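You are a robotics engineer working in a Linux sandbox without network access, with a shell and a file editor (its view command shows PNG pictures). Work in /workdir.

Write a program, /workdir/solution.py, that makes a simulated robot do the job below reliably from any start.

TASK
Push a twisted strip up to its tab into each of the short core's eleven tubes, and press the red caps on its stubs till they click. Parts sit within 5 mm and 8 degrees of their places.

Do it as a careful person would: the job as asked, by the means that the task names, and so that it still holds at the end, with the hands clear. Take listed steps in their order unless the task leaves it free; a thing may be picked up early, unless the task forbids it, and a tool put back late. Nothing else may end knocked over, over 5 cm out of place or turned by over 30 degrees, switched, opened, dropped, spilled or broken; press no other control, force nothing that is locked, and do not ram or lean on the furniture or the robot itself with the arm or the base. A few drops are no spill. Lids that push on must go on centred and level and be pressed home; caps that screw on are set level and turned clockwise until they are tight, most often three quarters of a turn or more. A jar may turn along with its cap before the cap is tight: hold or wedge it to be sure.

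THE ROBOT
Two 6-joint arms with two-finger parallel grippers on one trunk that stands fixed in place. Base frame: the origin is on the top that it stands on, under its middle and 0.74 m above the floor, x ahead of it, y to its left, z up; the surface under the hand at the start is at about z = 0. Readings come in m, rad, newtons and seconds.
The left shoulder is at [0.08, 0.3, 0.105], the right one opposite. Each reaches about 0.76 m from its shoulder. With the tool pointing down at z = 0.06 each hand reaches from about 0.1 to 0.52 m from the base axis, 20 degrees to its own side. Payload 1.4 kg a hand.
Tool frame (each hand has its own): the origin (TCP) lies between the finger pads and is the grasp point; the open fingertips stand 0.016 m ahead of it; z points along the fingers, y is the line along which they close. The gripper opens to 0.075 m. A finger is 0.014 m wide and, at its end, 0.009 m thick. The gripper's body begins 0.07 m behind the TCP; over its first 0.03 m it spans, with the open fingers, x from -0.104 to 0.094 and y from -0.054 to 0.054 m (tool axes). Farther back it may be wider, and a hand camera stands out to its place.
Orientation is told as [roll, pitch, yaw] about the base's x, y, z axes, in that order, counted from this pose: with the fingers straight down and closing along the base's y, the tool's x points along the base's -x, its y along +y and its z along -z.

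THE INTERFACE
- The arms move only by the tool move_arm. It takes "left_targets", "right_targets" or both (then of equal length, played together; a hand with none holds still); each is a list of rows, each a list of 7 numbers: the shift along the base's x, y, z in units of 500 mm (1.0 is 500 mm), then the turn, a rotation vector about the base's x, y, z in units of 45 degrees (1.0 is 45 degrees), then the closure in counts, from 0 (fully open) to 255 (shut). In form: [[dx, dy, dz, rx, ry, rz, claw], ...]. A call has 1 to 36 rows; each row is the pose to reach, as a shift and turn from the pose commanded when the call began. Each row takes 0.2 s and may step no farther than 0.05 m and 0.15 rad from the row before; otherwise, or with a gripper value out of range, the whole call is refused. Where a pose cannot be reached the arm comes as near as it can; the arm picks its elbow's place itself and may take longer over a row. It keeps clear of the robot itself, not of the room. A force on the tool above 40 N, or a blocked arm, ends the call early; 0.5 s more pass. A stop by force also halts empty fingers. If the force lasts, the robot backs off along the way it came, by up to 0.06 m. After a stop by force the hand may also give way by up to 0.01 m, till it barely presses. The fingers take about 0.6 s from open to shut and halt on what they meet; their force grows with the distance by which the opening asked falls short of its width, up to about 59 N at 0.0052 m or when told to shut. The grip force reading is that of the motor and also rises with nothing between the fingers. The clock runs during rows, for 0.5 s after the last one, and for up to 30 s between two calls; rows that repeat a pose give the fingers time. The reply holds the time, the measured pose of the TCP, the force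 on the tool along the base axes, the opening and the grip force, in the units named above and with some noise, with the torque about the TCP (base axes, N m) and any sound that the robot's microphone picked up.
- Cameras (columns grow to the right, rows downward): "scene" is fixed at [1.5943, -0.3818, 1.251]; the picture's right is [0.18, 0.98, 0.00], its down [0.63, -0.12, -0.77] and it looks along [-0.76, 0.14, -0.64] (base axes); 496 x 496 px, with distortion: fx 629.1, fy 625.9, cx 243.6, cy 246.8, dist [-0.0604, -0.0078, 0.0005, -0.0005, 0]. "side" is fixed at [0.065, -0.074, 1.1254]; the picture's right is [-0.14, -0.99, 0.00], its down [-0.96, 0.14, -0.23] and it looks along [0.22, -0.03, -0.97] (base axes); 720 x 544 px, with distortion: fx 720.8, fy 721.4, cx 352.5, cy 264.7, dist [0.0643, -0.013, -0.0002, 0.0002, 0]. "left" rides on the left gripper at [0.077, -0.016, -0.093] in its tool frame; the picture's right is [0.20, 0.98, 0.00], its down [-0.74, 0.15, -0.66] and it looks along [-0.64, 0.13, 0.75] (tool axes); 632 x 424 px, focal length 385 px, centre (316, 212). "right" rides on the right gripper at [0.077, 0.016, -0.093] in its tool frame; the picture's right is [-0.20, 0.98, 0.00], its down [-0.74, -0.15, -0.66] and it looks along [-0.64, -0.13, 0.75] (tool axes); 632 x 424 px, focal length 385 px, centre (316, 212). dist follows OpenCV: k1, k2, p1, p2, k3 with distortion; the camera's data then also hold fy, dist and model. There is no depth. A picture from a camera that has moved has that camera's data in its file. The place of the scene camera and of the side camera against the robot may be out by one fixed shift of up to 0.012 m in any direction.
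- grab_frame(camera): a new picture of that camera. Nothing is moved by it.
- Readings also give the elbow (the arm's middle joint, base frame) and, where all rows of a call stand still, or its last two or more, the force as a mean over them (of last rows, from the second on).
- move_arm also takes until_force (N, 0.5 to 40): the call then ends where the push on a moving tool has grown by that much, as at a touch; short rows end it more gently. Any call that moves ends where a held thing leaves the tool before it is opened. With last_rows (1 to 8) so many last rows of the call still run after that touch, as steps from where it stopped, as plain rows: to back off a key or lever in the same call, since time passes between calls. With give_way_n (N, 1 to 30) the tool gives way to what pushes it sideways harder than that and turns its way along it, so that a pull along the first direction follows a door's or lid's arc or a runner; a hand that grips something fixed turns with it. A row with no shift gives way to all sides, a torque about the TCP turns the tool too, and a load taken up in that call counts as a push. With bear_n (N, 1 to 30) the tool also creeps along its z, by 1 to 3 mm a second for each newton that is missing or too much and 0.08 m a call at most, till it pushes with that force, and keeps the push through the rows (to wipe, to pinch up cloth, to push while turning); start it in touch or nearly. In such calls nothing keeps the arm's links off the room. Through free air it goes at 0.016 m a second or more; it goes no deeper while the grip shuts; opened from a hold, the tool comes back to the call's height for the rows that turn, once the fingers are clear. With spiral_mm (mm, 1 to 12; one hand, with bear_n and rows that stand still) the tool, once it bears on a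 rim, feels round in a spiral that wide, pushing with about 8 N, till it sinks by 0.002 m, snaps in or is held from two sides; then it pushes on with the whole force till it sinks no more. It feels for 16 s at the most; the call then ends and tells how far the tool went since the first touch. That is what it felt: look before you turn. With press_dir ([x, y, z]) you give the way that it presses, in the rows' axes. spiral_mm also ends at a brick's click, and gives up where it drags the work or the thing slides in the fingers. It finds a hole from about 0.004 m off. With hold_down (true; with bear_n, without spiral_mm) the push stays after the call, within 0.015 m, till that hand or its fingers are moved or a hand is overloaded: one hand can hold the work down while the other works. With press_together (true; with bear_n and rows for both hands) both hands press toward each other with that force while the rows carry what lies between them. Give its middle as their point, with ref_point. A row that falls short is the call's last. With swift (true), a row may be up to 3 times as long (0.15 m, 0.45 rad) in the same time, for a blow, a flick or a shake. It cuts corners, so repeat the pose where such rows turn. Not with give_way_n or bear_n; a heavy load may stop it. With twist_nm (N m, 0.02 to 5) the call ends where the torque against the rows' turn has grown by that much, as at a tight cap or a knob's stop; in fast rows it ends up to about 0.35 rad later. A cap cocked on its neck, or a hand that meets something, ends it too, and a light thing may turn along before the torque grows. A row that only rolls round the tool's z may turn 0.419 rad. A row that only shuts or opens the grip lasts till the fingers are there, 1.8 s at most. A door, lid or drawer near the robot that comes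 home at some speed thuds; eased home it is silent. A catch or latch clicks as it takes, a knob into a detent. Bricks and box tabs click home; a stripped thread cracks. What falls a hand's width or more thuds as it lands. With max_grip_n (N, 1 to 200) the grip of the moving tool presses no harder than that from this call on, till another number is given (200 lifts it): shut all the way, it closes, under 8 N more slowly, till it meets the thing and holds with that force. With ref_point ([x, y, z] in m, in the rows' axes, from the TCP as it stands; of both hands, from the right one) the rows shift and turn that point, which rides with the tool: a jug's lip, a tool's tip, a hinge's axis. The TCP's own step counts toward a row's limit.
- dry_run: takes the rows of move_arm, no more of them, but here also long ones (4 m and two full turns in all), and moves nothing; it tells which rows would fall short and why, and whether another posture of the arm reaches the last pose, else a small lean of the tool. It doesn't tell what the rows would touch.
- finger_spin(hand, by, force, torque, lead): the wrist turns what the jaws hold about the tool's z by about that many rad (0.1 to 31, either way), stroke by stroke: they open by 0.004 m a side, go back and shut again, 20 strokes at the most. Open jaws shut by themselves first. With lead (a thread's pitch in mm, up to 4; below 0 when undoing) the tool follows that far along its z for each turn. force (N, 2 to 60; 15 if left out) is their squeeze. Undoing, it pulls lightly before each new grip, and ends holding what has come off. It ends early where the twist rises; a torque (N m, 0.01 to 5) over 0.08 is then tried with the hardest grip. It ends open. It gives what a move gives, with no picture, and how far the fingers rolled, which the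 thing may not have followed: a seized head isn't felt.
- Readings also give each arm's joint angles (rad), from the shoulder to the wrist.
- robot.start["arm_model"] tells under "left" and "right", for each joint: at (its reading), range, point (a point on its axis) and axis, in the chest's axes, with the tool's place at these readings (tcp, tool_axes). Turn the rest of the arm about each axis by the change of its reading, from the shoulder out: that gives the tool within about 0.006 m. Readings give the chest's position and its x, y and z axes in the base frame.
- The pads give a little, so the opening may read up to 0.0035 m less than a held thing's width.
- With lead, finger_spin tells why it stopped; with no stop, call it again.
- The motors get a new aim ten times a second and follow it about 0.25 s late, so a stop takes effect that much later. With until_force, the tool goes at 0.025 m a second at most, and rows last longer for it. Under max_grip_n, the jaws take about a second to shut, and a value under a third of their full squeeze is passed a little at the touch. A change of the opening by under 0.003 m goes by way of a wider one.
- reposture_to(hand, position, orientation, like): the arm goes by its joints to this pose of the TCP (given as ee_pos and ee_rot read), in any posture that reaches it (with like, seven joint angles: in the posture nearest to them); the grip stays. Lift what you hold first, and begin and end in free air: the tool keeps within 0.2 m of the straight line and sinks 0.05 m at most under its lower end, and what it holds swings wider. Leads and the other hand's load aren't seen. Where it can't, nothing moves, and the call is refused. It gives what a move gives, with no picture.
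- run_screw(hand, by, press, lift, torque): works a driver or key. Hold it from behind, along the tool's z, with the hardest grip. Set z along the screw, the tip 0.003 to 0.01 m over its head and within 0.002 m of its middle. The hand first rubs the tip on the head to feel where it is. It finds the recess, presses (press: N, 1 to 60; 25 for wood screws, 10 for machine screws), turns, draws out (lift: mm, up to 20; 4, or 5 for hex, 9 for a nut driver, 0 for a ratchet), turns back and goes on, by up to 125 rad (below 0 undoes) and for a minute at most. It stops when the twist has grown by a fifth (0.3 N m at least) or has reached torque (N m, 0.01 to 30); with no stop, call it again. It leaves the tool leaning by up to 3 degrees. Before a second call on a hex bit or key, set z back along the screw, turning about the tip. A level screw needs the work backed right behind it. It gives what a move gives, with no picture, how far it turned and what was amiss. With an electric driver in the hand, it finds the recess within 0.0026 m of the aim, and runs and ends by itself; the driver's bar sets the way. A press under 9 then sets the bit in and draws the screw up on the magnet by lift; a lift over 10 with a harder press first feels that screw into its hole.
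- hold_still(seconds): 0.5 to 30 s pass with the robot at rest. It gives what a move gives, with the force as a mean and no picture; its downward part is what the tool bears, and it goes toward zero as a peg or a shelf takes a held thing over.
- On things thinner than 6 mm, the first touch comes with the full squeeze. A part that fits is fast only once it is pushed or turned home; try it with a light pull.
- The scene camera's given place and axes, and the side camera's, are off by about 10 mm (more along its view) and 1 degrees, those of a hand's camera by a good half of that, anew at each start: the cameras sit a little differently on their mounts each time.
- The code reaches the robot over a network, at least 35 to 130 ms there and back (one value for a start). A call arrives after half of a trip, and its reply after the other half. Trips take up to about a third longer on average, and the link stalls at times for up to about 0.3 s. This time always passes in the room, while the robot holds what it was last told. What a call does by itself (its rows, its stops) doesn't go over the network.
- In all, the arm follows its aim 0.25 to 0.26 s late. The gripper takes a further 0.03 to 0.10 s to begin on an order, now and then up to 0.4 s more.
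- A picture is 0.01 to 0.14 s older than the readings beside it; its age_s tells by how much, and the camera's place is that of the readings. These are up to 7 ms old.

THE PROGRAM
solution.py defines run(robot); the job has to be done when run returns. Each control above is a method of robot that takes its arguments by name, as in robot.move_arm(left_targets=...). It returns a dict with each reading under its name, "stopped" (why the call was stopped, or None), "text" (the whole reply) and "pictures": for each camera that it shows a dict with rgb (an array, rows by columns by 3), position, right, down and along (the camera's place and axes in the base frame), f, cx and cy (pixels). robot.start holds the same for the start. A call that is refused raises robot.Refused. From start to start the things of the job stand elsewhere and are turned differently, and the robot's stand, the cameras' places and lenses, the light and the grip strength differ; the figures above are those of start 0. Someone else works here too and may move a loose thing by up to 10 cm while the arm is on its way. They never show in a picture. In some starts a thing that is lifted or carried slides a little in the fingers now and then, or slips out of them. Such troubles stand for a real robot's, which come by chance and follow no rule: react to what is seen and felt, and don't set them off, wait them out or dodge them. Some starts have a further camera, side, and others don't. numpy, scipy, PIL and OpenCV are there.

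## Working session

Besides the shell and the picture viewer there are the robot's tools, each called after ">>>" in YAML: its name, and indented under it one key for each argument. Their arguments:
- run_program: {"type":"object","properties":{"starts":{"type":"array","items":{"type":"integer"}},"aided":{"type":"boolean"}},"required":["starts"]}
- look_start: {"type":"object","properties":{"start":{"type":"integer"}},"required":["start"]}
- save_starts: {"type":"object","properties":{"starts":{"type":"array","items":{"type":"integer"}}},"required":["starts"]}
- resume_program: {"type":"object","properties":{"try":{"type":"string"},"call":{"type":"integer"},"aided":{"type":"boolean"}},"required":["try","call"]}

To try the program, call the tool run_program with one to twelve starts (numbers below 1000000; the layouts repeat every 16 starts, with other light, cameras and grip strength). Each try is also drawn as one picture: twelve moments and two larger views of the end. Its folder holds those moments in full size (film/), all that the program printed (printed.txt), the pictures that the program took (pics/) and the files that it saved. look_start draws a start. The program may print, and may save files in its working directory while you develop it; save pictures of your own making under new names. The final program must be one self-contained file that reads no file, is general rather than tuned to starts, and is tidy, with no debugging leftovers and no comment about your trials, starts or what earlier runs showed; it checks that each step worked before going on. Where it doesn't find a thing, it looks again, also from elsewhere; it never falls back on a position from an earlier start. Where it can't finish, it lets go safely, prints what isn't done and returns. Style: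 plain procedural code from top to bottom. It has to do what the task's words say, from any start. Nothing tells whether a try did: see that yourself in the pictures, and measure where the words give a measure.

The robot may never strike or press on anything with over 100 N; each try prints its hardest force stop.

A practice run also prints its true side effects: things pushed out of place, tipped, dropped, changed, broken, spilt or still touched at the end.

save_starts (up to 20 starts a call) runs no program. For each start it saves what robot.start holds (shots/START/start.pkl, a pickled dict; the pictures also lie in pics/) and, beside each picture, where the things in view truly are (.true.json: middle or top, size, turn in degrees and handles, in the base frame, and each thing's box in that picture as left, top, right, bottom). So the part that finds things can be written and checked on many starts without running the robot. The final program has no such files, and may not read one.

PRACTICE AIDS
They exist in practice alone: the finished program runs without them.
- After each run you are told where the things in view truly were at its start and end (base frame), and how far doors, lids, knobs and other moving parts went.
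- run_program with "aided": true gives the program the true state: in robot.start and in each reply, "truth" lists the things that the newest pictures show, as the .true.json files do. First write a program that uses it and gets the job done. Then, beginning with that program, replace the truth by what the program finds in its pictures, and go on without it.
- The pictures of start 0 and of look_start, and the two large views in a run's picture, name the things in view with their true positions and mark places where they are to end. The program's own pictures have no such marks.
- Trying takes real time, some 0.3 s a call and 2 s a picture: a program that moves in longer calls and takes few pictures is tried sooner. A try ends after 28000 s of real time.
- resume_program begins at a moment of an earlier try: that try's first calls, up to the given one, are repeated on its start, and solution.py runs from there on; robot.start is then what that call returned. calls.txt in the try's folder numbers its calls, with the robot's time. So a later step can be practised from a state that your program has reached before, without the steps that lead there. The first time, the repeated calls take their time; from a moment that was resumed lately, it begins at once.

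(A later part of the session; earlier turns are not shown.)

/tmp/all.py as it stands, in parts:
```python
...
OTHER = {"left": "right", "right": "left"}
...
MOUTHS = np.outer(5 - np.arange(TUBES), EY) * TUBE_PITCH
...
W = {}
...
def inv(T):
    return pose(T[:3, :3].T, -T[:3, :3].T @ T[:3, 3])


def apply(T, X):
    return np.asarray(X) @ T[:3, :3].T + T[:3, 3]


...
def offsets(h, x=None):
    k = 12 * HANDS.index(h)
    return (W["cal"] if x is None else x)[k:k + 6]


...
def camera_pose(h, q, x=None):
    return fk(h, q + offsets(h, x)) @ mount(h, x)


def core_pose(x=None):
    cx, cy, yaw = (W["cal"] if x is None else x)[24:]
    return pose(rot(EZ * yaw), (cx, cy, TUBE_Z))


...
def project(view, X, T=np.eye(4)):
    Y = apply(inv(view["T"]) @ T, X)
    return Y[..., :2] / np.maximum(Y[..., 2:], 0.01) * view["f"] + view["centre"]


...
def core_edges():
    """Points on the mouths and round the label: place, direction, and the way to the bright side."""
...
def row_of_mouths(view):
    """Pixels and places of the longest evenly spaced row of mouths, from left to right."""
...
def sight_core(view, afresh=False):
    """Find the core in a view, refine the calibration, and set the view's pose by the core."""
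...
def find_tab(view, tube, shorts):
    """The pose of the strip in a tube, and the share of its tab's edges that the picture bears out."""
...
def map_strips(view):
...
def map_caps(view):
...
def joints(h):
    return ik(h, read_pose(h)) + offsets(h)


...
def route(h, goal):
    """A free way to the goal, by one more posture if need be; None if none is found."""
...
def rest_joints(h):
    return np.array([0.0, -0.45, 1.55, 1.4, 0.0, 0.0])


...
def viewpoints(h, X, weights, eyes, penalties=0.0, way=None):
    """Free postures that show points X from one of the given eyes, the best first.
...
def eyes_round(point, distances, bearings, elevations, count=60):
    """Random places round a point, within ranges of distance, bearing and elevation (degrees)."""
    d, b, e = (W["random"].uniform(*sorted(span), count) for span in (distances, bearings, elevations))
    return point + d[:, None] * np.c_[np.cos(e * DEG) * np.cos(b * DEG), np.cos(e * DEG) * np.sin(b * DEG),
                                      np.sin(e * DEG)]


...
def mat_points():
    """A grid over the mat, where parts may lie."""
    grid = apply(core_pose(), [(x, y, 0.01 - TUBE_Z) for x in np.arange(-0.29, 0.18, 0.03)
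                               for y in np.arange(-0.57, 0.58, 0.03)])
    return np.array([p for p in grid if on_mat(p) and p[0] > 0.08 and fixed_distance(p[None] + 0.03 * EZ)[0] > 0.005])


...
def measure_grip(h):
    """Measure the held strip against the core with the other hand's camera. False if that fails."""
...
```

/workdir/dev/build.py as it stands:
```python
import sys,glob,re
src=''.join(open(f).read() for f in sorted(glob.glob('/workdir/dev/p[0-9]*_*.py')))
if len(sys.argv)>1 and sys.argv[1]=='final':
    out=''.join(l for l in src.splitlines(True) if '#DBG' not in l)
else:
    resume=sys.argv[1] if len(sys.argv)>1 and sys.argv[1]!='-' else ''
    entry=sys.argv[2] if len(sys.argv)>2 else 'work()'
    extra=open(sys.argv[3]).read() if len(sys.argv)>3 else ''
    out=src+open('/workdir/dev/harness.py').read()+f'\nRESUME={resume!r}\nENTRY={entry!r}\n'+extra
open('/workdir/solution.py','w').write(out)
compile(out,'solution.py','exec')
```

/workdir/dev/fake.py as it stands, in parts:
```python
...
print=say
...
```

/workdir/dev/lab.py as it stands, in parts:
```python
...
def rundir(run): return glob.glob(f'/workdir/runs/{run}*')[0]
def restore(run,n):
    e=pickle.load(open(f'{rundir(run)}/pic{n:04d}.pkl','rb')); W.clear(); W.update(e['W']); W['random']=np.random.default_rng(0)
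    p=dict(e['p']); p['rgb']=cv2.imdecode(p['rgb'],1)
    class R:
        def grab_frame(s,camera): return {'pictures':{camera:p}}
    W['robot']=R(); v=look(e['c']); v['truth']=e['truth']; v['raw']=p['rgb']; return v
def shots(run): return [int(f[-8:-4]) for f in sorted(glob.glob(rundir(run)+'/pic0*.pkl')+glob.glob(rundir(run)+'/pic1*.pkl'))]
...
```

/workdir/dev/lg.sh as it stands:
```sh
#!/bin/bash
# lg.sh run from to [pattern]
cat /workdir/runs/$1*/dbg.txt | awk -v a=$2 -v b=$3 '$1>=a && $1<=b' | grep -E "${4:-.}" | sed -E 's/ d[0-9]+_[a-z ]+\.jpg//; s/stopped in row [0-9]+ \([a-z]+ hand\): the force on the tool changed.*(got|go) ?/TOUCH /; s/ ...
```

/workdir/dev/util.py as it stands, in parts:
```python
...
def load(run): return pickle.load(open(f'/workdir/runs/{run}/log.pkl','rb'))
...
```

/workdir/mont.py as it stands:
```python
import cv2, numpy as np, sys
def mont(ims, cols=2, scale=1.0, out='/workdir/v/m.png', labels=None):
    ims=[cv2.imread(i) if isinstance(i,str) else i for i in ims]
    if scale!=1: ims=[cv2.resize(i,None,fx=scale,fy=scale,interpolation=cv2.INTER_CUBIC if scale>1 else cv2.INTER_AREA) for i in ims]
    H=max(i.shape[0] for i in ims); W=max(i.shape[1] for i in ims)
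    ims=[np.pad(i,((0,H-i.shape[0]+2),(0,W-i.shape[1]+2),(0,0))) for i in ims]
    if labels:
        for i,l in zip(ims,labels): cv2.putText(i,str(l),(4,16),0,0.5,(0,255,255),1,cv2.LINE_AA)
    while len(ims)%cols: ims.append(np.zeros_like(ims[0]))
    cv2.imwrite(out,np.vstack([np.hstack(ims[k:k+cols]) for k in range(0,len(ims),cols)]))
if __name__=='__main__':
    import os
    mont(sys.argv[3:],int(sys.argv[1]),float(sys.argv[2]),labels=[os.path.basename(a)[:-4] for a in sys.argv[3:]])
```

```bash
cd /workdir; ls runs | tail -5; ls shots | head -30 | tr '\n' ' '; python - <<'E'
import glob,json,numpy as np
for s in range(16):
    f=glob.glob(f'/workdir/shots/{s}/pics/*scene.true.json')
    if not f: print(s,'none'); continue
    t=json.load(open(f[0]))
    if s==0: print(type(t), (t[:3] if isinstance(t,list) else list(t.items())[:3]))
E
cat dev/fake.py
```

```text
014_start4
015_start4
016_start4
017_start17
017_start21
0 1 10 11 12 13 14 15 2 3 4 5 6 7 8 9 <class 'dict'> [('time_s', 0.0), ('things', [{'name': 'tabbed strip', 'centre': [0.434, 0.103, 0.024], 'size': [0.142, 0.018, 0.024], 'yaw': 20.0, 'tilt': 31, 'foot_top_z': [-0.01, 0.057], 'box': [327, 267, 350, 294]}, {'name': 'tabbed strip', 'centre': [0.198, 0.213, 0.009], 'size': [0.142, 0.018, 0.024], 'yaw': 90.0, 'tilt': 132, 'foot_top_z': [-0.006, 0.024], 'box': [330, 227, 375, 237]}, {'name': 'tabbed strip', 'centre': [0.321, 0.34, 0.009], 'size': [0.142, 0.018, 0.024], 'yaw': 169.0, 'tilt': 132, 'foot_top_z': [-0.006, 0.024], 'box': [403, 244, 417, 271]}, {'name': 'tabbed strip', 'centre': [0.306, -0.035, 0.009], 'size': [0.142, 0.018, 0.024], 'yaw': -60.0, 'tilt': 132, 'foot_top_z': [-0.006, 0.024], 'box': [281, 253, 301, 266]}, {'name': 'tabbed strip', 'centre': [0.158, 0.006, 0.009], 'size': [0.142,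 0.018, 0.024], 'yaw': 35.0, 'tilt': 132, 'foot_top_z': [-0.006, 0.024], 'box': [264, 223, 302, 245]}, {'name': 'tabbed strip', 'centre': [0.264, 0.254, 0.017], 'size': [0.142, 0.018, 0.024], 'yaw': 81.0, 'tilt': 75, 'foot_top_z': [0.005, 0.029], 'box': [349, 239, 395, 247]}, {'name': 'tabbed strip', 'centre': [0.381, -0.324, 0.03], 'size': [0.142, 0.018, 0.024], 'yaw': 10.0, 'tilt': 35, 'foot_top_z': [0.014, 0.045], 'box': [174, 278, 193, 316]}, {'name': 'tabbed strip', 'centre': [0.349, -0.541, 0.01], 'size': [0.142, 0.018, 0.024], 'yaw': -138.0, 'tilt': 2, 'foot_top_z': [-0.004, 0.025], 'box': [84, 294, 123, 320]}, {'name': 'tabbed strip', 'centre': [0.359, -0.39, 0.03], 'size': [0.142, 0.018, 0.024], 'yaw': 0.0, 'tilt': 0, 'foot_top_z': [0.018, 0.042], 'box': [154, 274, 164, 315]}, {'name': 'tabbed strip', 'centre': [0.359, -0.423, 0.03], 'size': [0.142, 0.018, 0.024], 'yaw': 0.0, 'tilt': 0, 'foot_top_z': [0.018, 0.042], 'box': [142, 276, 152, 317]}, {'name': 'tabbed strip', 'centre': [0.212, -0.332, 0.01], 'size': [0.142, 0.018, 0.024], 'yaw': 53.0, 'tilt': 2, 'foot_top_z': [-0.004, 0.025], 'box': [152, 252, 166, 262]}, {'name': 'red dust cap', 'centre': [0.166, -0.22, 0.01], 'size': [0.024, 0.024, 0.019], 'yaw': 118.0, 'tilt': 0, 'foot_top_z': [0.0, 0.019], 'box': [207, 242, 214, 250]}, {'name': 'red dust cap', 'centre': [0.166, -0.064, 0.01], 'size': [0.024, 0.024, 0.019], 'yaw': 99.0, 'tilt': 0, 'foot_top_z': [0.0, 0.019], 'box': [257, 234, 265, 243]}, {'name': 'leaflet', 'centre': [0.633, -0.108, 0.133], 'size': [0.42, 0.193, 0.265], 'yaw': -90.0, 'tilt': 0, 'foot_top_z': [0.0, 0.265], 'box': [195, 287, 389, 410]}])]
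"""Blind kinematic stand-in for the robot: checks that the planning code runs."""
import sys,pickle,time,json,glob,os; sys.path.insert(0,'/workdir'); os.makedirs('/tmp/f',exist_ok=True); os.chdir('/tmp/f')
import solution as S
from solution import *
print=say
def setup(s):
    st=pickle.load(open(f'/workdir/shots/{s}/start.pkl','rb')); st.pop('pictures_',None)
    tr=json.load(open(sorted(glob.glob(f'/workdir/shots/{s}/pics/*scene*.true.json'))[0]))['things']
    W.update(robot=None, reply=dict(st), random=np.random.default_rng(0), filled=np.zeros(TUBES, bool), strips=[], caps=[], fitted=[], claw=dict.fromkeys(HANDS, 0), aim=dict.fromkeys(HANDS), held=dict.fromkeys(HANDS))
    start_calibration(st); lf=[t for t in tr if t['name']=='leaflet'][0]['centre']
    rk=[t['centre'] for t in tr if t['name'][0]=='t' and t['tilt']==0][0]
    ys=[rk[1]-np.sign(rk[1]-lf[1])*(0.218+0.033*k) for k in range(6)]
    W['cal'][24:]=rk[0]+0.001,min(ys,key=lambda y:abs(y-lf[1])),0
    for t in tr:
        if t['name'][0]=='t':
            r=t['tilt']*DEG if t['tilt']>3 else 0
            W['strips'].append(dict(T=pose(rot(EZ*t['yaw']*DEG)@rot(EX*r),t['centre']),whole=True,fails=0,support=200))
        if t['name'][0]=='r': W['caps'].append(dict(T=pose(p=t['centre']),whole=True,fails=0))
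def put(h,q):
    T=fk(h,q); W['reply'][h+'_ee_pos']=T[:3,3]; W['reply'][h+'_ee_rot']=Rotation.from_matrix(T[:3,:3]@DOWN).as_euler('xyz')
if __name__=='__main__':
  for s in map(int,sys.argv[1:]):
    setup(s); t=time.time()
    for h in HANDS: assert route(h,rest_joints(h)) is not None; put(h,rest_joints(h))
    out=[]
    for _ in range(30):
        if W['filled'].all(): break
        tube=int(np.argmin(W['filled'])); job=choose_strip(tube)
        if job is None: out.append('NONE'); break
        strip,h,g=job; forget(W['strips'],strip)
        if 'place' in g:
            T=g['place'][1]; r=roll_of(T); T=rolled(T,np.sign(r+1e-9)*max(abs(r),48*DEG)-r); T[2,3]=0.009
            W['strips'].append(dict(T=T,whole=True,fails=0,support=200)); out.append(h[0]+('s' if g['info'][0]==TAB_GRIP else 'n')+('-' if g['info'][3]<0 else ''))
        else: W['filled'][tube]=True; W['fitted'].append(dict(T=in_tube(tube,0),tube=tube)); out.append(h[0].upper())
    print(s,W['cal'][24:26],' '.join(out),round(time.time()-t),[''.join(h[0] for h in HANDS if can_insert(h,k)) for k in range(11)],[(x['T'][:3,3],round(heading(x['T'])/DEG),round(roll_of(x['T'])/DEG)) for x in W['strips']])
```

```bash
cd /workdir; python mont.py 4 0.8 $(for s in 0 1 2 3 4 5 6 7 8 9 10 11; do ls shots/$s/pics/*scene.png; done); echo ok
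```

```text
ok
```

View /workdir/v/m.png

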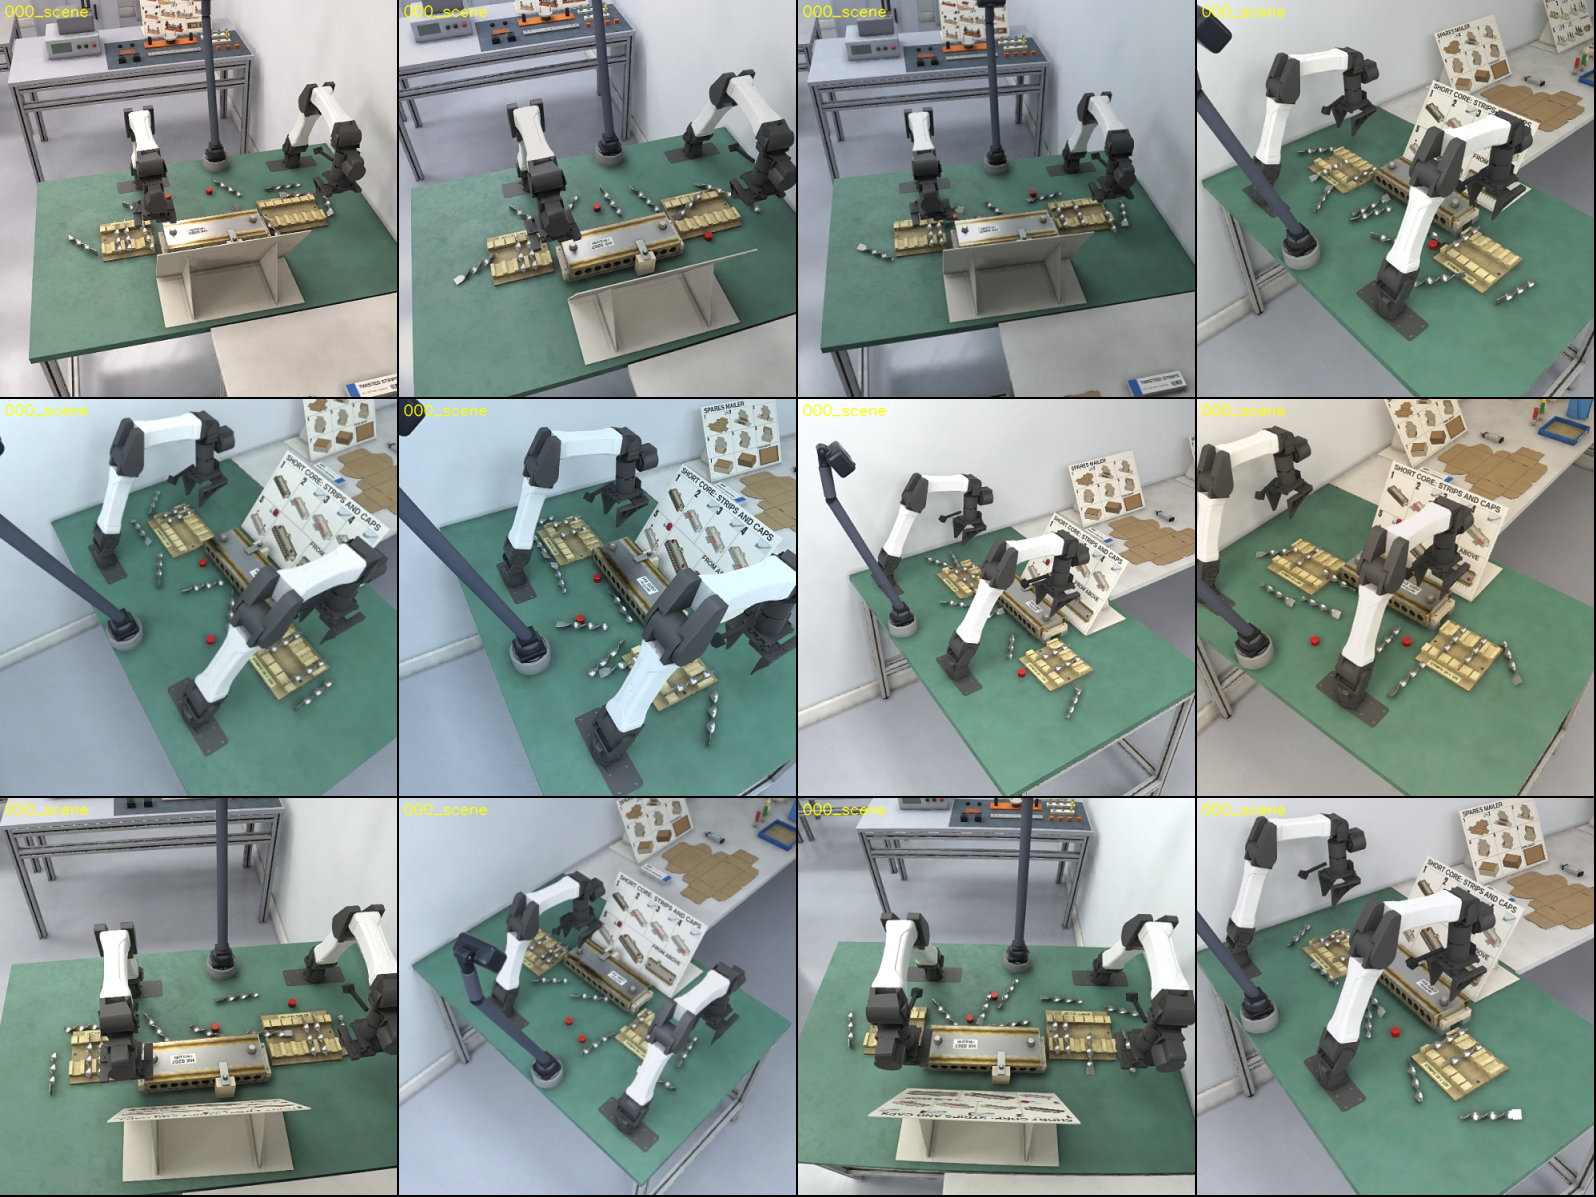

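```bash
cd /workdir/dev; python build.py; time python -m cProfile -s tottime fake.py 1 5 2>&1 | head -45 | cut -c1-200
```

```text
1 [ 0.36  -0.073] L L rn- L R R R R R ln R ln- R rn- R 17 ['lr', 'lr', 'lr', 'lr', 'lr', 'lr', 'r', 'r', 'r', 'r', 'r'] []
5 [0.31  0.094] L L ln L L L R R ln L ln L ln L rn R 23 ['l', 'l', 'l', 'l', 'l', 'lr', 'lr', 'lr', 'lr', 'lr', 'lr'] []
         8166904 function calls (8144391 primitive calls) in 41.394 seconds

   Ordered by: internal time

   ncalls  tottime  percall  cumtime  percall filename:lineno(function)
   148652    6.886    0.000    6.886    0.000 {Rodrigues}
     6358    4.333    0.001   19.343    0.003 solution.py:850(clearances)
   303601    3.072    0.000    3.072    0.000 {method 'reduce' of 'numpy.ufunc' objects}
    47379    3.001    0.000    6.334    0.000 solution.py:116(ik)
   111822    1.728    0.000    2.696    0.000 function_base.py:26(linspace)
    14458    1.723    0.000    6.217    0.000 solution.py:826(fixed_distance)
    44789    1.367    0.000    1.824    0.000 _index_tricks_impl.py:344(__getitem__)
     7062    1.204    0.000    3.888    0.001 solution.py:800(hand_balls)
    12716    1.088    0.000    1.088    0.000 {built-in method scipy.spatial._distance_pybind.cdist_euclidean}
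   275235    0.931    0.000    0.931    0.000 {built-in method numpy.array}
    64121    0.831    0.000    0.894    0.000 solution.py:67(apply)
   129156    0.782    0.000    1.075    0.000 _twodim_base_impl.py:176(eye)
        9    0.767    0.085    4.992    0.555 solution.py:1254(free_spots)
     6470    0.689    0.000    9.323    0.001 solution.py:813(arm_balls)
    12257    0.642    0.000    5.017    0.000 solution.py:1306(hand_over)
   128856    0.622    0.000    1.694    0.000 solution.py:57(pose)
     6515    0.582    0.000    2.824    0.000 solution.py:100(arm_chain)
    12430    0.488    0.000    1.508    0.000 numeric.py:1556(cross)
    31063    0.401    0.000    1.005    0.000 _linalg.py:2623(norm)
    34332    0.390    0.000    0.962    0.000 solution.py:860(in_range)
    23874    0.374    0.000    0.593    0.000 solution.py:63(inv)
    11020    0.367    0.000   26.001    0.002 solution.py:1204(is_clear)
    74580    0.366    0.000    0.537    0.000 numeric.py:1420(normalize_axis_tuple)
    42798    0.337    0.000    0.337    0.000 _methods.py:98(_clip)
   148652    0.324    0.000    7.314    0.000 solution.py:49(rot)
    23803    0.309    0.000    1.509    0.000 solution.py:161(core_pose)
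    37290    0.258    0.000    0.920    0.000 numeric.py:1482(moveaxis)
   633437    0.252    0.000    0.285    0.000 {built-in method builtins.isinstance}
    85078    0.242    0.000    0.613    0.000 fromnumeric.py:89(_wrapreduction_any_all)
   129164    0.225    0.000    0.225    0.000 {built-in method numpy.zeros}
     1328    0.219    0.000    0.385    0.000 solution.py:1405(burdened)
   112894    0.206    0.000    0.206    0.000 {built-in method numpy.arange}
    14458    0.195    0.000    0.454    0.000 _methods.py:117(_mean)
   140738    0.192    0.000    0.192    0.000 {method 'reshape' of 'numpy.ndarray' objects}
   294198    0.190    0.000    0.190    0.000 {built-in method numpy.asarray}
    46457    0.186    0.000    0.706    0.000 solution.py:82(shifted)
    84812    0.184    0.000    1.108    0.000 fromnumeric.py:51(_wrapfunc)
    42798    0.163    0.000    0.499    0.000 {method 'clip' of 'numpy.generic' objects}
real	0m41.607s
user	0m41.635s
sys	0m0.133s
```

```bash
cd /workdir/dev; cat > t40.py <<'E'
from lab import *
import cProfile,pstats,re,collections
run='017_start17'
kinds={}
for l in open(rundir(run)+'/dbg.txt'):
    m=re.match(r'(\d+) (close|scan|grip|tab) ',l)
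    if m: kinds[int(m[1])]=m[2]
ns=shots(run)
tt=collections.defaultdict(list)
def dbg(*a,show=None): pass
import lab; lab.dbg=dbg
pr=cProfile.Profile()
def timed(k,f):
    t=time.process_time(); r=f(); tt[k].append(time.process_time()-t); return r
for n in ns[10::5]:
    v=timed('look',lambda:restore(run,n)); k=kinds.get(n,'survey'); h=v['hand']
    if k in('close','scan','survey'):
        timed('map_strips',lambda:map_strips(v)); timed('map_caps',lambda:map_caps(v))
        X=mat_points()[:40]
        timed('viewpoints',lambda:list(itertools.islice(viewpoints(h,X,None,eyes_round(X.mean(0),(0.27,0.36),(0,360),(55,90))),1)))
        timed('route',lambda:route(h,rest_joints(h)))
    elif k=='grip':
        timed('sight',lambda:sight_core(v)); timed('measure_grip',lambda:measure_grip(OTHER[h]))
    else:
        timed('find_tab',lambda:find_tab(v,3,np.arange(-0.002,0.04,0.001)))
for k,x in tt.items(): print(k,len(x),np.round(np.mean(x),2),np.round(np.max(x),2))
print(collections.Counter(kinds.get(n,'survey') for n in ns))
E
python -m cProfile -s tottime t40.py 2>&1 | head -48 | cut -c1-160
```

```text
look 36 0.08 0.15
map_strips 23 2.52 6.13
map_caps 23 0.02 0.06
viewpoints 23 0.34 0.43
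route 23 0.1 0.17
find_tab 7 0.41 0.47
sight 6 0.24 0.32
measure_grip 6 0.72 0.79
Counter({'survey': 79, 'grip': 38, 'tab': 35, 'close': 32, 'scan': 3})
         13139145 function calls (13117258 primitive calls) in 86.951 seconds

   Ordered by: internal time

   ncalls  tottime  percall  cumtime  percall filename:lineno(function)
    11895    8.500    0.001   13.795    0.001 all.py:461(draw_strip)
   130287    7.361    0.000    7.361    0.000 {Rodrigues}
    11878    5.489    0.000   37.972    0.003 all.py:486(measure_strip)
   975390    3.880    0.000    3.880    0.000 {fillPoly}
   140574    3.437    0.000    3.503    0.000 all.py:67(apply)
   311338    3.426    0.000    3.426    0.000 {method 'reduce' of 'numpy.ufunc' objects}
    54206    2.864    0.000    6.535    0.000 all.py:229(project)
    12050    2.753    0.000    5.374    0.000 all.py:257(find_edges)
   162799    2.284    0.000    4.349    0.000 all.py:63(inv)
    72543    2.216    0.000    2.947    0.000 _index_tricks_impl.py:344(__getitem__)
    40967    1.972    0.000    1.972    0.000 {remap}
   266004    1.884    0.000    2.560    0.000 _twodim_base_impl.py:176(eye)
    19911    1.847    0.000    6.056    0.000 all.py:53(rotvec)
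     1263    1.645    0.001   31.178    0.025 all.py:278(fit_outline)
   244787    1.293    0.000    3.655    0.000 all.py:57(pose)
      890    1.282    0.001    1.282    0.001 {built-in method numpy._core._multiarray_umath.c_einsum}
    17204    1.261    0.000    2.604    0.000 all.py:116(ik)
    19911    1.175    0.000    2.332    0.000 numeric.py:2373(isclose)
    90899    1.137    0.000    1.137    0.000 _methods.py:98(_clip)
   287432    1.086    0.000    1.086    0.000 {built-in method numpy.zeros}
    12516    1.018    0.000    3.911    0.000 all.py:826(fixed_distance)
      648    1.007    0.002    1.007    0.002 {method 'copy' of 'numpy.ndarray' objects}
       30    0.863    0.029    7.775    0.259 all.py:1049(viewpoints)
    40967    0.799    0.000    1.341    0.000 fromnumeric.py:1533(resize)
    40967    0.785    0.000    5.712    0.000 all.py:242(sample)
       42    0.719    0.017    1.202    0.029 all.py:469(add_colours)
      499    0.704    0.001    2.141    0.004 all.py:850(clearances)
    12050    0.678    0.000    4.355    0.000 all.py:250(edge_normals)
    50174    0.673    0.000    1.507    0.000 _linalg.py:2623(norm)
       23    0.647    0.028    6.130    0.267 all.py:508(strip_guesses)
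    43430    0.643    0.000    4.270    0.000 all.py:161(core_pose)
    12437    0.581    0.000    1.872    0.000 numeric.py:1556(cross)
    35706    0.538    0.000    0.970    0.000 _shape_base_impl.py:1211(tile)
       88    0.513    0.006    0.513    0.006 {GaussianBlur}
```

```bash
cd /workdir/dev; W=170 ./lg.sh 017_start17 0 1000 '^[0-9]+ (in|pushed|squared|tab) ' | sed -E 's/True //' | head -120
```

```text
75 in None 10.78 15.76 [-3.1, 2.2, -0.3] 
82 pushed 9.825 [-14.7, 0.9, 15.0] [9.2,1.6,-4.2,0.3,4.0,1.6] 
87 tab 0.6068 [2.2,0.8,-1.5,19.7,0.0,0.1] [(0.389, 0.043, 160)]
95 squared [-16.9, 2.5, 16.0] [0.4,1.1,-0.8,-0.4,0.3,0.3] 
100 tab 0.7616 [-1.0,1.9,-1.4,8.7,0.0,0.1] [(0.39, 0.043, 173)]
108 squared [-13.5, 1.8, 4.4] [3.3,2.9,-0.7,-0.1,1.2,0.7] 
113 tab 0.7631 [-0.5,1.8,-1.3,9.5,0.0,0.1] [(0.39, 0.043, 177)]
121 squared [-10.9, 3.0, 2.7] [3.7,3.6,0.1,-0.9,1.1,0.7] 
126 tab 0.5496 [0.5,-1.2,-1.3,-3.3,0.0,-0.0] [(0.388, 0.042, 167)]
128 tab 0.8478 [-20.3,-1.9,-1.4,13.4,-0.0,0.0] [(0.388, 0.042, 167)]
135 pushed 0.9118 [-6.4, 1.3, 4.5] [1.7,1.5,0.7,0.1,1.3,1.1] 
139 tab 0.8917 [-0.1,-0.7,-1.4,15.0,-0.0,0.1] [(0.409, 0.042, 165)]
147 squared [-10.3, 0.7, 6.4] [3.6,3.9,-0.1,-0.7,1.1,0.7] 
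152 tab 0.797 [-0.9,0.3,-1.4,3.1,0.0,-0.1] [(0.408, 0.043, 177)]
179 in None 17.83 20.55 [-2.5, 1.9, -1.1] 
185 pushed 2.301 [-3.7, -0.2, -0.1] [3.9,0.0,1.3,0.5,2.2,0.7] 
189 tab 0.8723 [-0.2,-0.5,-1.5,-14.0,-0.0,-0.0] [(0.409, 0.042, 165)]
197 squared [-17.7, 5.6, 17.5] [1.3,1.0,-0.2,-0.5,0.6,0.2] 
202 tab 0.8839 [-0.3,-0.7,-1.4,0.1,-0.0,0.0] [(0.408, 0.043, 180)]
227 in None 22.99 25.11 [-1.6, -1.1, -1.7] 
234 pushed -4.331 [-1.4, -0.1, -0.8] [-2.8,-1.5,3.5,0.1,0.3,0.0] 
238 tab 0.874 [-0.2,-0.8,-1.4,-0.1,-0.0,0.1] [(0.409, 0.043, 0)]
259 in None 19.44 20.56 [-1.4, -1.4, -0.6] 
266 pushed -4.052 [-0.6, 1.8, 0.4] [-2.8,-2.3,3.0,0.1,0.3,-0.2] 
270 tab 0.8818 [0.5,0.6,-1.5,-14.6,-0.0,-0.0] [(0.409, 0.042, 165)]
278 squared [-0.6, 0.3, 0.6] [-1.2,0.1,-0.2,-0.1,0.1,-0.0] 
283 tab 0.7879 [0.0,0.7,-1.4,-8.5,-0.0,0.0] [(0.408, 0.043, 171)]
288 squared [-1.7, 1.1, 1.4] [-0.904,-0.802,0.462,-0.051,0.106,-0.283] 
293 tab 0.8939 [0.0,-0.8,-1.4,0.3,-0.0,0.1] [(0.409, 0.043, 179)]
312 in None 23.63 27.25 [-1.4, -0.9, -1.3] 
318 pushed -3.617 [-2.0, -0.8, -0.6] [-2.6,1.4,2.6,-0.0,0.5,0.1] 
322 tab 0.8908 [-0.1,-0.2,-1.4,-0.2,-0.0,0.0] [(0.409, 0.043, 0)]
339 in None 15.5 16.47 [-0.8, -0.4, -1.0] 
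346 pushed -3.356 [-2.8, -1.5, -0.7] [-1.8,-0.0,3.1,0.1,0.7,-0.0] 
350 tab 0.891 [0.5,0.6,-1.5,-14.9,-0.0,0.0] [(0.409, 0.042, 15)]
358 squared [-2.2, -1.5, -0.1] [-1.2,-0.0,0.5,-0.2,0.1,-0.0] 
363 tab 0.8821 [0.3,-0.8,-1.3,-0.5,0.0,0.1] [(0.409, 0.043, 0)]
383 in None 13.87 14.03 [-1.8, 0.2, -0.1] 
390 pushed -3.367 [-1.3, -0.7, 0.3] [-1.8,-0.1,3.2,0.2,1.1,-0.1] 
394 tab 0.8788 [-0.0,0.2,-1.4,-0.2,-0.0,-0.1] [(0.409, 0.043, 0)]
533 in None 33.12 33.39 [-1.7, -0.4, 0.3] 
539 pushed 18.76 [-15.0, 2.9, 13.8] [20.8,1.7,-3.9,-1.7,6.6,-1.2] 
543 tab 0.491 [2.3,-1.7,-1.4,-25.9,0.0,-0.1] [(0.386, 0.043, 8)]
545 tab 0.7044 [-24.0,-1.2,-1.4,6.4,0.0,-0.0] [(0.386, 0.043, 8)]
550 pushed 11.47 [-9.8, 1.4, 7.2] [11.7,2.0,-3.7,-1.2,4.0,-0.6] 
554 tab 0.7807 [1.6,-2.1,-1.3,-6.3,0.0,-0.0] [(0.392, 0.043, 13)]
561 squared [-1.2, 0.1, 0.5] [-1.7,0.4,1.0,-0.0,-0.1,0.3] 
566 tab 0.8184 [-16.2,0.7,-1.4,0.6,-0.0,0.1] [(0.394, 0.043, 2)]
572 pushed -3.173 [-1.5, -0.2, -1.0] [-1.6,-1.5,3.1,0.0,0.6,-0.2] 
576 tab 0.8939 [-0.1,0.2,-1.4,-0.2,-0.0,-0.0] [(0.409, 0.043, 0)]
618 in None 26.9 28.3 [-1.6, -1.1, 0.0] 
625 pushed -2.446 [-1.4, 0.5, -0.4] [-1.4,-0.3,2.2,0.3,0.2,-0.0] 
629 tab 0.83 [0.2,0.0,-1.4,-0.1,0.0,0.0] [(0.409, 0.043, 180)]
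696 in None 20.83 22.54 [-1.2, -1.7, 0.5] 
701 pushed -3.519 [-3.3, -0.4, 1.8] [-2.3,0.6,2.7,0.3,0.3,0.2] 
705 tab 0.8602 [0.5,-0.6,-1.5,15.3,-0.0,0.0] [(0.409, 0.042, 164)]
710 squared [-7.4, 0.4, 6.0] [-0.898,-0.792,0.7,-0.237,0.182,0.425] 
715 tab 0.8563 [-0.0,-0.3,-1.4,0.1,-0.0,-0.1] [(0.409, 0.043, 180)]
845 tab 0.8362 [-1.0,0.3,-1.4,2.8,-0.0,-0.1] [(0.408, 0.043, 177)]
847 tab 0.7981 [-0.8,-1.0,-1.3,-0.2,0.0,-0.1] [(0.408, 0.043, 180)]
850 tab 0.9037 [-0.4,-0.8,-1.5,-0.2,-0.0,0.1] [(0.409, 0.043, 0)]
852 tab 0.9242 [0.5,-0.8,-1.5,0.5,-0.0,0.1] [(0.409, 0.043, 179)]
854 tab 0.8775 [-0.3,-0.2,-1.4,-0.1,-0.0,0.0] [(0.409, 0.043, 0)]
856 tab 0.905 [0.3,-0.9,-1.3,-0.3,0.0,0.1] [(0.409, 0.043, 0)]
858 tab 0.8485 [-0.2,0.2,-1.4,-0.0,-0.0,-0.0] [(0.409, 0.043, 0)]
860 tab 0.8636 [-0.3,0.1,-1.5,0.1,-0.0,-0.0] [(0.409, 0.043, 0)]
862 tab 0.9349 [-0.1,0.0,-1.4,0.0,-0.0,0.0] [(0.409, 0.043, 180)]
864 tab 0.8285 [-0.1,-0.2,-1.4,0.1,-0.0,0.1] [(0.409, 0.043, 180)]
```

```bash
cd /workdir/dev; grep -h "would meet" /workdir/runs/01*/dbg.txt | cut -c1-330 | awk '{k=$0; sub(/^[0-9]+/,"",k); if(!(k in s)){s[k]=1; print}}' | head -24; sed -n '1,6p' /workdir/runs/017_start17/calls.txt | cut -c1-300; grep -l dry_run /workdir/dev/*.py /workdir/*.py /workdir/runs/*/calls.txt 2>/dev/null | head; python - <<'E'
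import pickle
st=pickle.load(open('/workdir/shots/0/start.pkl','rb'))
print(st.keys()); print(st['arm_model']['left'])
E
```

```text
295   >> left hand out of reach, approached as far as the arm can: row 11 (row 11: the arm would meet the robot's body; short by 0.017 m and 0.052 rad)
296   >> left hand out of reach, approached as far as the arm can: row 1 (row 1: the arm would meet the robot's body; short by 0.014 m and 0.087 rad)
452   >> right hand out of reach, approached as far as the arm can: row 8 (row 8: the arm would meet the robot's body; short by 0.004 m and 0.017 rad)
453   >> right hand out of reach, approached as far as the arm can: row 1 (row 1: the arm would meet the robot's body; short by 0.018 m and 0.07 rad)
456   >> right hand out of reach, approached as far as the arm can: row 3 (row 3: the arm would meet the robot's body; short by 0.004 m and 0.017 rad)
579   >> right hand out of reach, approached as far as the arm can: row 2 (row 2: the arm would meet the robot's body; short by 0.021 m and 0.122 rad)
639   >> right hand out of reach, approached as far as the arm can: row 2 (row 2: the arm would meet the robot's body; short by 0.022 m and 0.122 rad)
649   >> right hand out of reach, approached as far as the arm can: row 2 (row 2: the arm would meet the robot's body; short by 0.02 m and 0.122 rad)
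677   >> right hand out of reach, approached as far as the arm can: row 2 (row 2: the arm would meet the robot's body; short by 0.014 m and 0.122 rad)
718   >> right hand out of reach, approached as far as the arm can: row 1 (row 1: the arm would meet the robot's body; short by 0.003 m and 0.017 rad)
721   >> right hand out of reach, approached as far as the arm can: row 2 (row 2: the arm would meet the robot's body; short by 0.019 m and 0.122 rad)
163   >> left hand out of reach, approached as far as the arm can: row 3 (row 3: the arm would meet the robot's body; short by 0.011 m and 0.105 rad)
233   >> left hand out of reach, approached as far as the arm can: row 1 (row 1: the arm would meet the robot's body; short by 0.012 m and 0.07 rad)
355   >> left hand out of reach, approached as far as the arm can: row 6 (row 6: the arm would meet the other arm; short by 0.008 m and 0.07 rad)
1 2.0 s move_arm
2 4.4 s move_arm
3 6.8 s move_arm
4 9.4 s move_arm
5 9.5 s grab_frame
6 18.6 s move_arm
dict_keys(['stopped', 'text', 'time_s', 'left_ee_pos', 'left_ee_rot', 'left_wrist_force', 'left_moment', 'left_opening', 'left_grip_force', 'left_joint angles', 'left_elbow', 'right_ee_pos', 'right_ee_rot', 'right_wrist_force', 'right_moment', 'right_opening', 'right_grip_force', 'right_joint angles', 'right_elbow', 'chest position', 'chest axes', 'pictures', 'arm_model'])
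{'at': [0.00332, 0.43389, 0.0, 1.26833, 1.44147, 1.56626, 0.00593], 'range': [[-2.58309, 3.01942], [-1.53589, 2.05949], [0.0, 0.0], [0.03491, 3.05433], [-1.53589, 1.53589], [0.03491, 3.10669], [-2.05949, 2.05949]], 'point': [[0.06, 0.3, -0.0409], [0.08, 0.2999, 0.0], [0.08, 0.2999, 0.0], [0.191, 0.2995, 0.2396], [0.4417, 0.2987, 0.2669], [0.4811, 0.2986, 0.1928], [0.4415, 0.2986, 0.1576]], 'axis': [[0.0, 0.0, -1.0], [0.0034, 1.0, 0.0], [0.0, 0.0, 0.0], [0.0034, 1.0, 0.0], [0.0034, 1.0, 0.0], [1.0, -0.0034, -0.0022], [0.0023, 0.0045, 1.0]], 'slides': [False, False, False, False, False, False, False], 'tcp': [0.3972, 0.2979, 0.0267], 'tool_axes': [[-1.0, -0.0026, 0.0023], [-0.0026, 1.0, -0.0045], [-0.0023, -0.0045, -1.0]]}
```

```bash
cd /workdir/dev; cat > t41.py <<'E'
from lab import *
import re
for run in ('017_start17','017_start21'):
    for l in open(rundir(run)+'/dbg.txt'):
        m=re.match(r'(\d+) grip (\w+) (\d+) (\d+) (\S+) (\S+)',l)
        if not m: continue
        e=pickle.load(open(f'{rundir(run)}/pic{int(m[1]):04d}.pkl','rb')); W.clear(); W.update(e['W'])
        h=e['c']; eye=apply(inv(core_pose()),camera_pose(h,joints(h)-offsets(h))[:3,3]); tube=int(np.argmin(W['filled']))
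        d=eye-MOUTHS[tube]
        print(run[-2:],m[1],h[0],tube,m[2][0],m[3],m[4],(d*1000).round().astype(int),m[5])
E
python t41.py | awk 'NR%2==1 || / F /' | head -60
```

```text
17 68 r 0 T 193 272 [-162 -201  186] [1.9,-0.5,-0.9,2.0,2.2,0.9]
17 74 r 0 T 143 220 [-166 -202  183] [-0.24,0.374,0.232,-0.339,-0.038,-0.096]
17 175 r 1 T 185 268 [-177 -185  154] [-0.256,0.027,-0.025,0.091,0.011,0.016]
17 216 l 2 T 85 174 [-71 198 185] [-2.4,-1.3,3.4,0.9,1.6,-1.4]
17 226 l 2 T 100 220 [-71 197 185] [-0.855,-0.037,-0.218,-0.208,0.2,0.452]
17 258 l 3 T 112 244 [-92 184 214] [-0.1,0.3,-2.6,-0.1,-0.1,-0.2]
17 307 l 4 T 168 298 [-110  249  232] [0.185,-0.264,0.108,0.523,0.791,-0.521]
17 311 l 4 F 114 222 [-110  249  232] [2.1,0.9,-2.9,0.2,-0.4,0.7]
17 335 l 5 T 176 308 [-78 162 211] [-0.6,-1.4,2.5,0.7,0.8,-0.0]
17 376 l 6 T 175 304 [-80 198 263] [-0.6,-1.5,2.8,0.4,5.0,0.0]
17 382 l 6 T 132 236 [-80 198 263] [-0.612,0.181,-0.769,0.251,0.025,0.172]
17 489 l 7 F 108 286 [-70 288 167] [-6.9,-1.9,9.8,-0.3,2.6,-1.3]
17 491 l 7 F 122 260 [-95 287 185] [-5.1,-2.4,10.6,0.8,3.4,-2.0]
17 495 l 7 F 122 268 [-95 287 185] [-0.001,-0.237,0.295,-0.201,0.06,0.049]
17 498 l 7 F 113 256 [-95 287 186] [-0.862,-0.24,-0.031,-0.071,0.186,-0.199]
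17 500 l 7 F 113 264 [-95 287 186] [0.233,-0.375,0.035,0.438,0.001,-0.471]
17 502 l 7 T 127 250 [-126  281  206] [1.2,0.4,-4.7,0.7,-1.1,-0.4]
17 509 l 7 T 114 244 [-126  281  206] [0.2,-0.5,2.8,0.3,0.2,-0.1]
17 511 l 7 F 123 252 [-126  281  206] [0.448,-0.086,-0.27,0.406,0.462,0.144]
17 515 l 7 T 133 250 [-126  280  206] [-1.0,0.3,-3.3,-0.1,-1.5,0.1]
17 521 l 7 T 132 254 [-125  281  206] [-0.9,0.3,-2.4,-0.1,-1.0,0.3]
17 532 l 7 T 89 190 [-125  281  206] [1.4,-0.6,2.4,0.2,1.6,-0.2]
17 614 l 8 T 135 272 [-109  257  160] [0.137,-0.145,0.201,-0.252,0.102,0.237]
17 691 l 9 T 122 190 [-250  146  155] [1.2,0.3,-1.5,-0.9,-0.1,0.0]
21 85 r 0 T 184 274 [-180 -208  153] [0.3,-0.1,-4.4,0.9,1.6,1.1]
21 96 r 0 T 154 224 [-180 -207  152] [-1.8,0.4,-0.2,-0.3,0.3,-0.3]
21 138 r 1 T 145 196 [-197 -182  202] [-1.2,0.7,-0.3,-1.0,0.4,-0.1]
21 181 r 2 T 184 286 [ -90 -282  198] [-0.67,0.227,-0.671,0.31,-0.262,-0.639]
21 282 r 3 T 188 282 [-160 -199  164] [-3.6,0.8,-1.4,1.7,4.1,1.7]
21 289 r 3 T 165 230 [-161 -200  164] [-1.4,0.1,0.0,0.3,-0.1,-0.6]
21 421 r 4 T 209 310 [-103 -245  188] [0.302,0.842,-0.268,0.807,0.197,0.33]
21 499 l 5 F 170 302 [-77 146 200] [2.2,1.2,1.0,0.6,-0.6,0.9]
21 504 l 5 F 143 288 [-77 146 200] [-2.8,-0.5,-0.1,-0.8,0.4,0.1]
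21 506 l 5 F 156 298 [-77 146 200] [4.2,-0.3,-0.5,-0.0,-0.5,-0.1]
21 511 l 5 F 165 288 [-77 146 200] [-4.2,0.9,1.3,1.8,0.2,-0.2]
21 513 l 5 F 164 304 [-77 146 200] [3.9,-0.1,-0.3,0.0,-0.4,-0.1]
21 517 l 5 F 148 290 [-77 146 200] [-3.8,-0.0,0.5,-1.4,-0.7,0.8]
21 519 l 5 F 162 302 [-77 146 200] [4.1,-0.1,-0.5,-0.2,-0.6,0.0]
21 525 l 5 F 152 288 [-77 146 200] [-4.1,-0.3,0.1,-0.8,-0.2,0.3]
21 550 r 5 T 203 278 [-113 -169  181] [2.3,2.0,1.0,1.4,0.6,1.7]
21 557 r 5 T 150 208 [-114 -169  181] [-2.0,0.0,-0.4,-0.1,0.1,-0.6]
```

```bash
cd /workdir/dev; cat > t42.py <<'E'
from lab import *
ims=[]
for run,n in (('017_start17',311),('017_start17',489),('017_start17',495),('017_start21',499)):
    v=restore(run,n); im=v['raw'][:,:,::-1].copy()
    X,_,_=core_edges()
    for u in project(v,X,core_pose())[::2]: cv2.circle(im,tuple(np.round(u*8).astype(int).tolist()),5,(0,0,255),-1,cv2.LINE_AA,3)
    print(run,n,sight_core(v),W['dbg'],len(row_of_mouths(v)[0]))
    cv2.imwrite(f'/tmp/a{len(ims)}.png',im); ims.append(im)
E
python t42.py; python ../mont.py 2 1.25 /tmp/a[0-3].png
```

```text
017_start17 311 False (np.float64(0.4696132596685083), array([0.001, 0.003, 0.003, 0.018, 0.032, 0.008])) 0
017_start17 489 False (np.float64(0.2882882882882883), array([0.001, 0.002, 0.002, 0.01 , 0.013, 0.005])) 0
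017_start17 495 False (np.float64(0.2845849802371542), array([0.001, 0.002, 0.002, 0.01 , 0.02 , 0.005])) 0
017_start21 499 False (np.float64(0.27816901408450706), array([0.001, 0.001, 0.001, 0.015, 0.01 , 0.005])) 4
```

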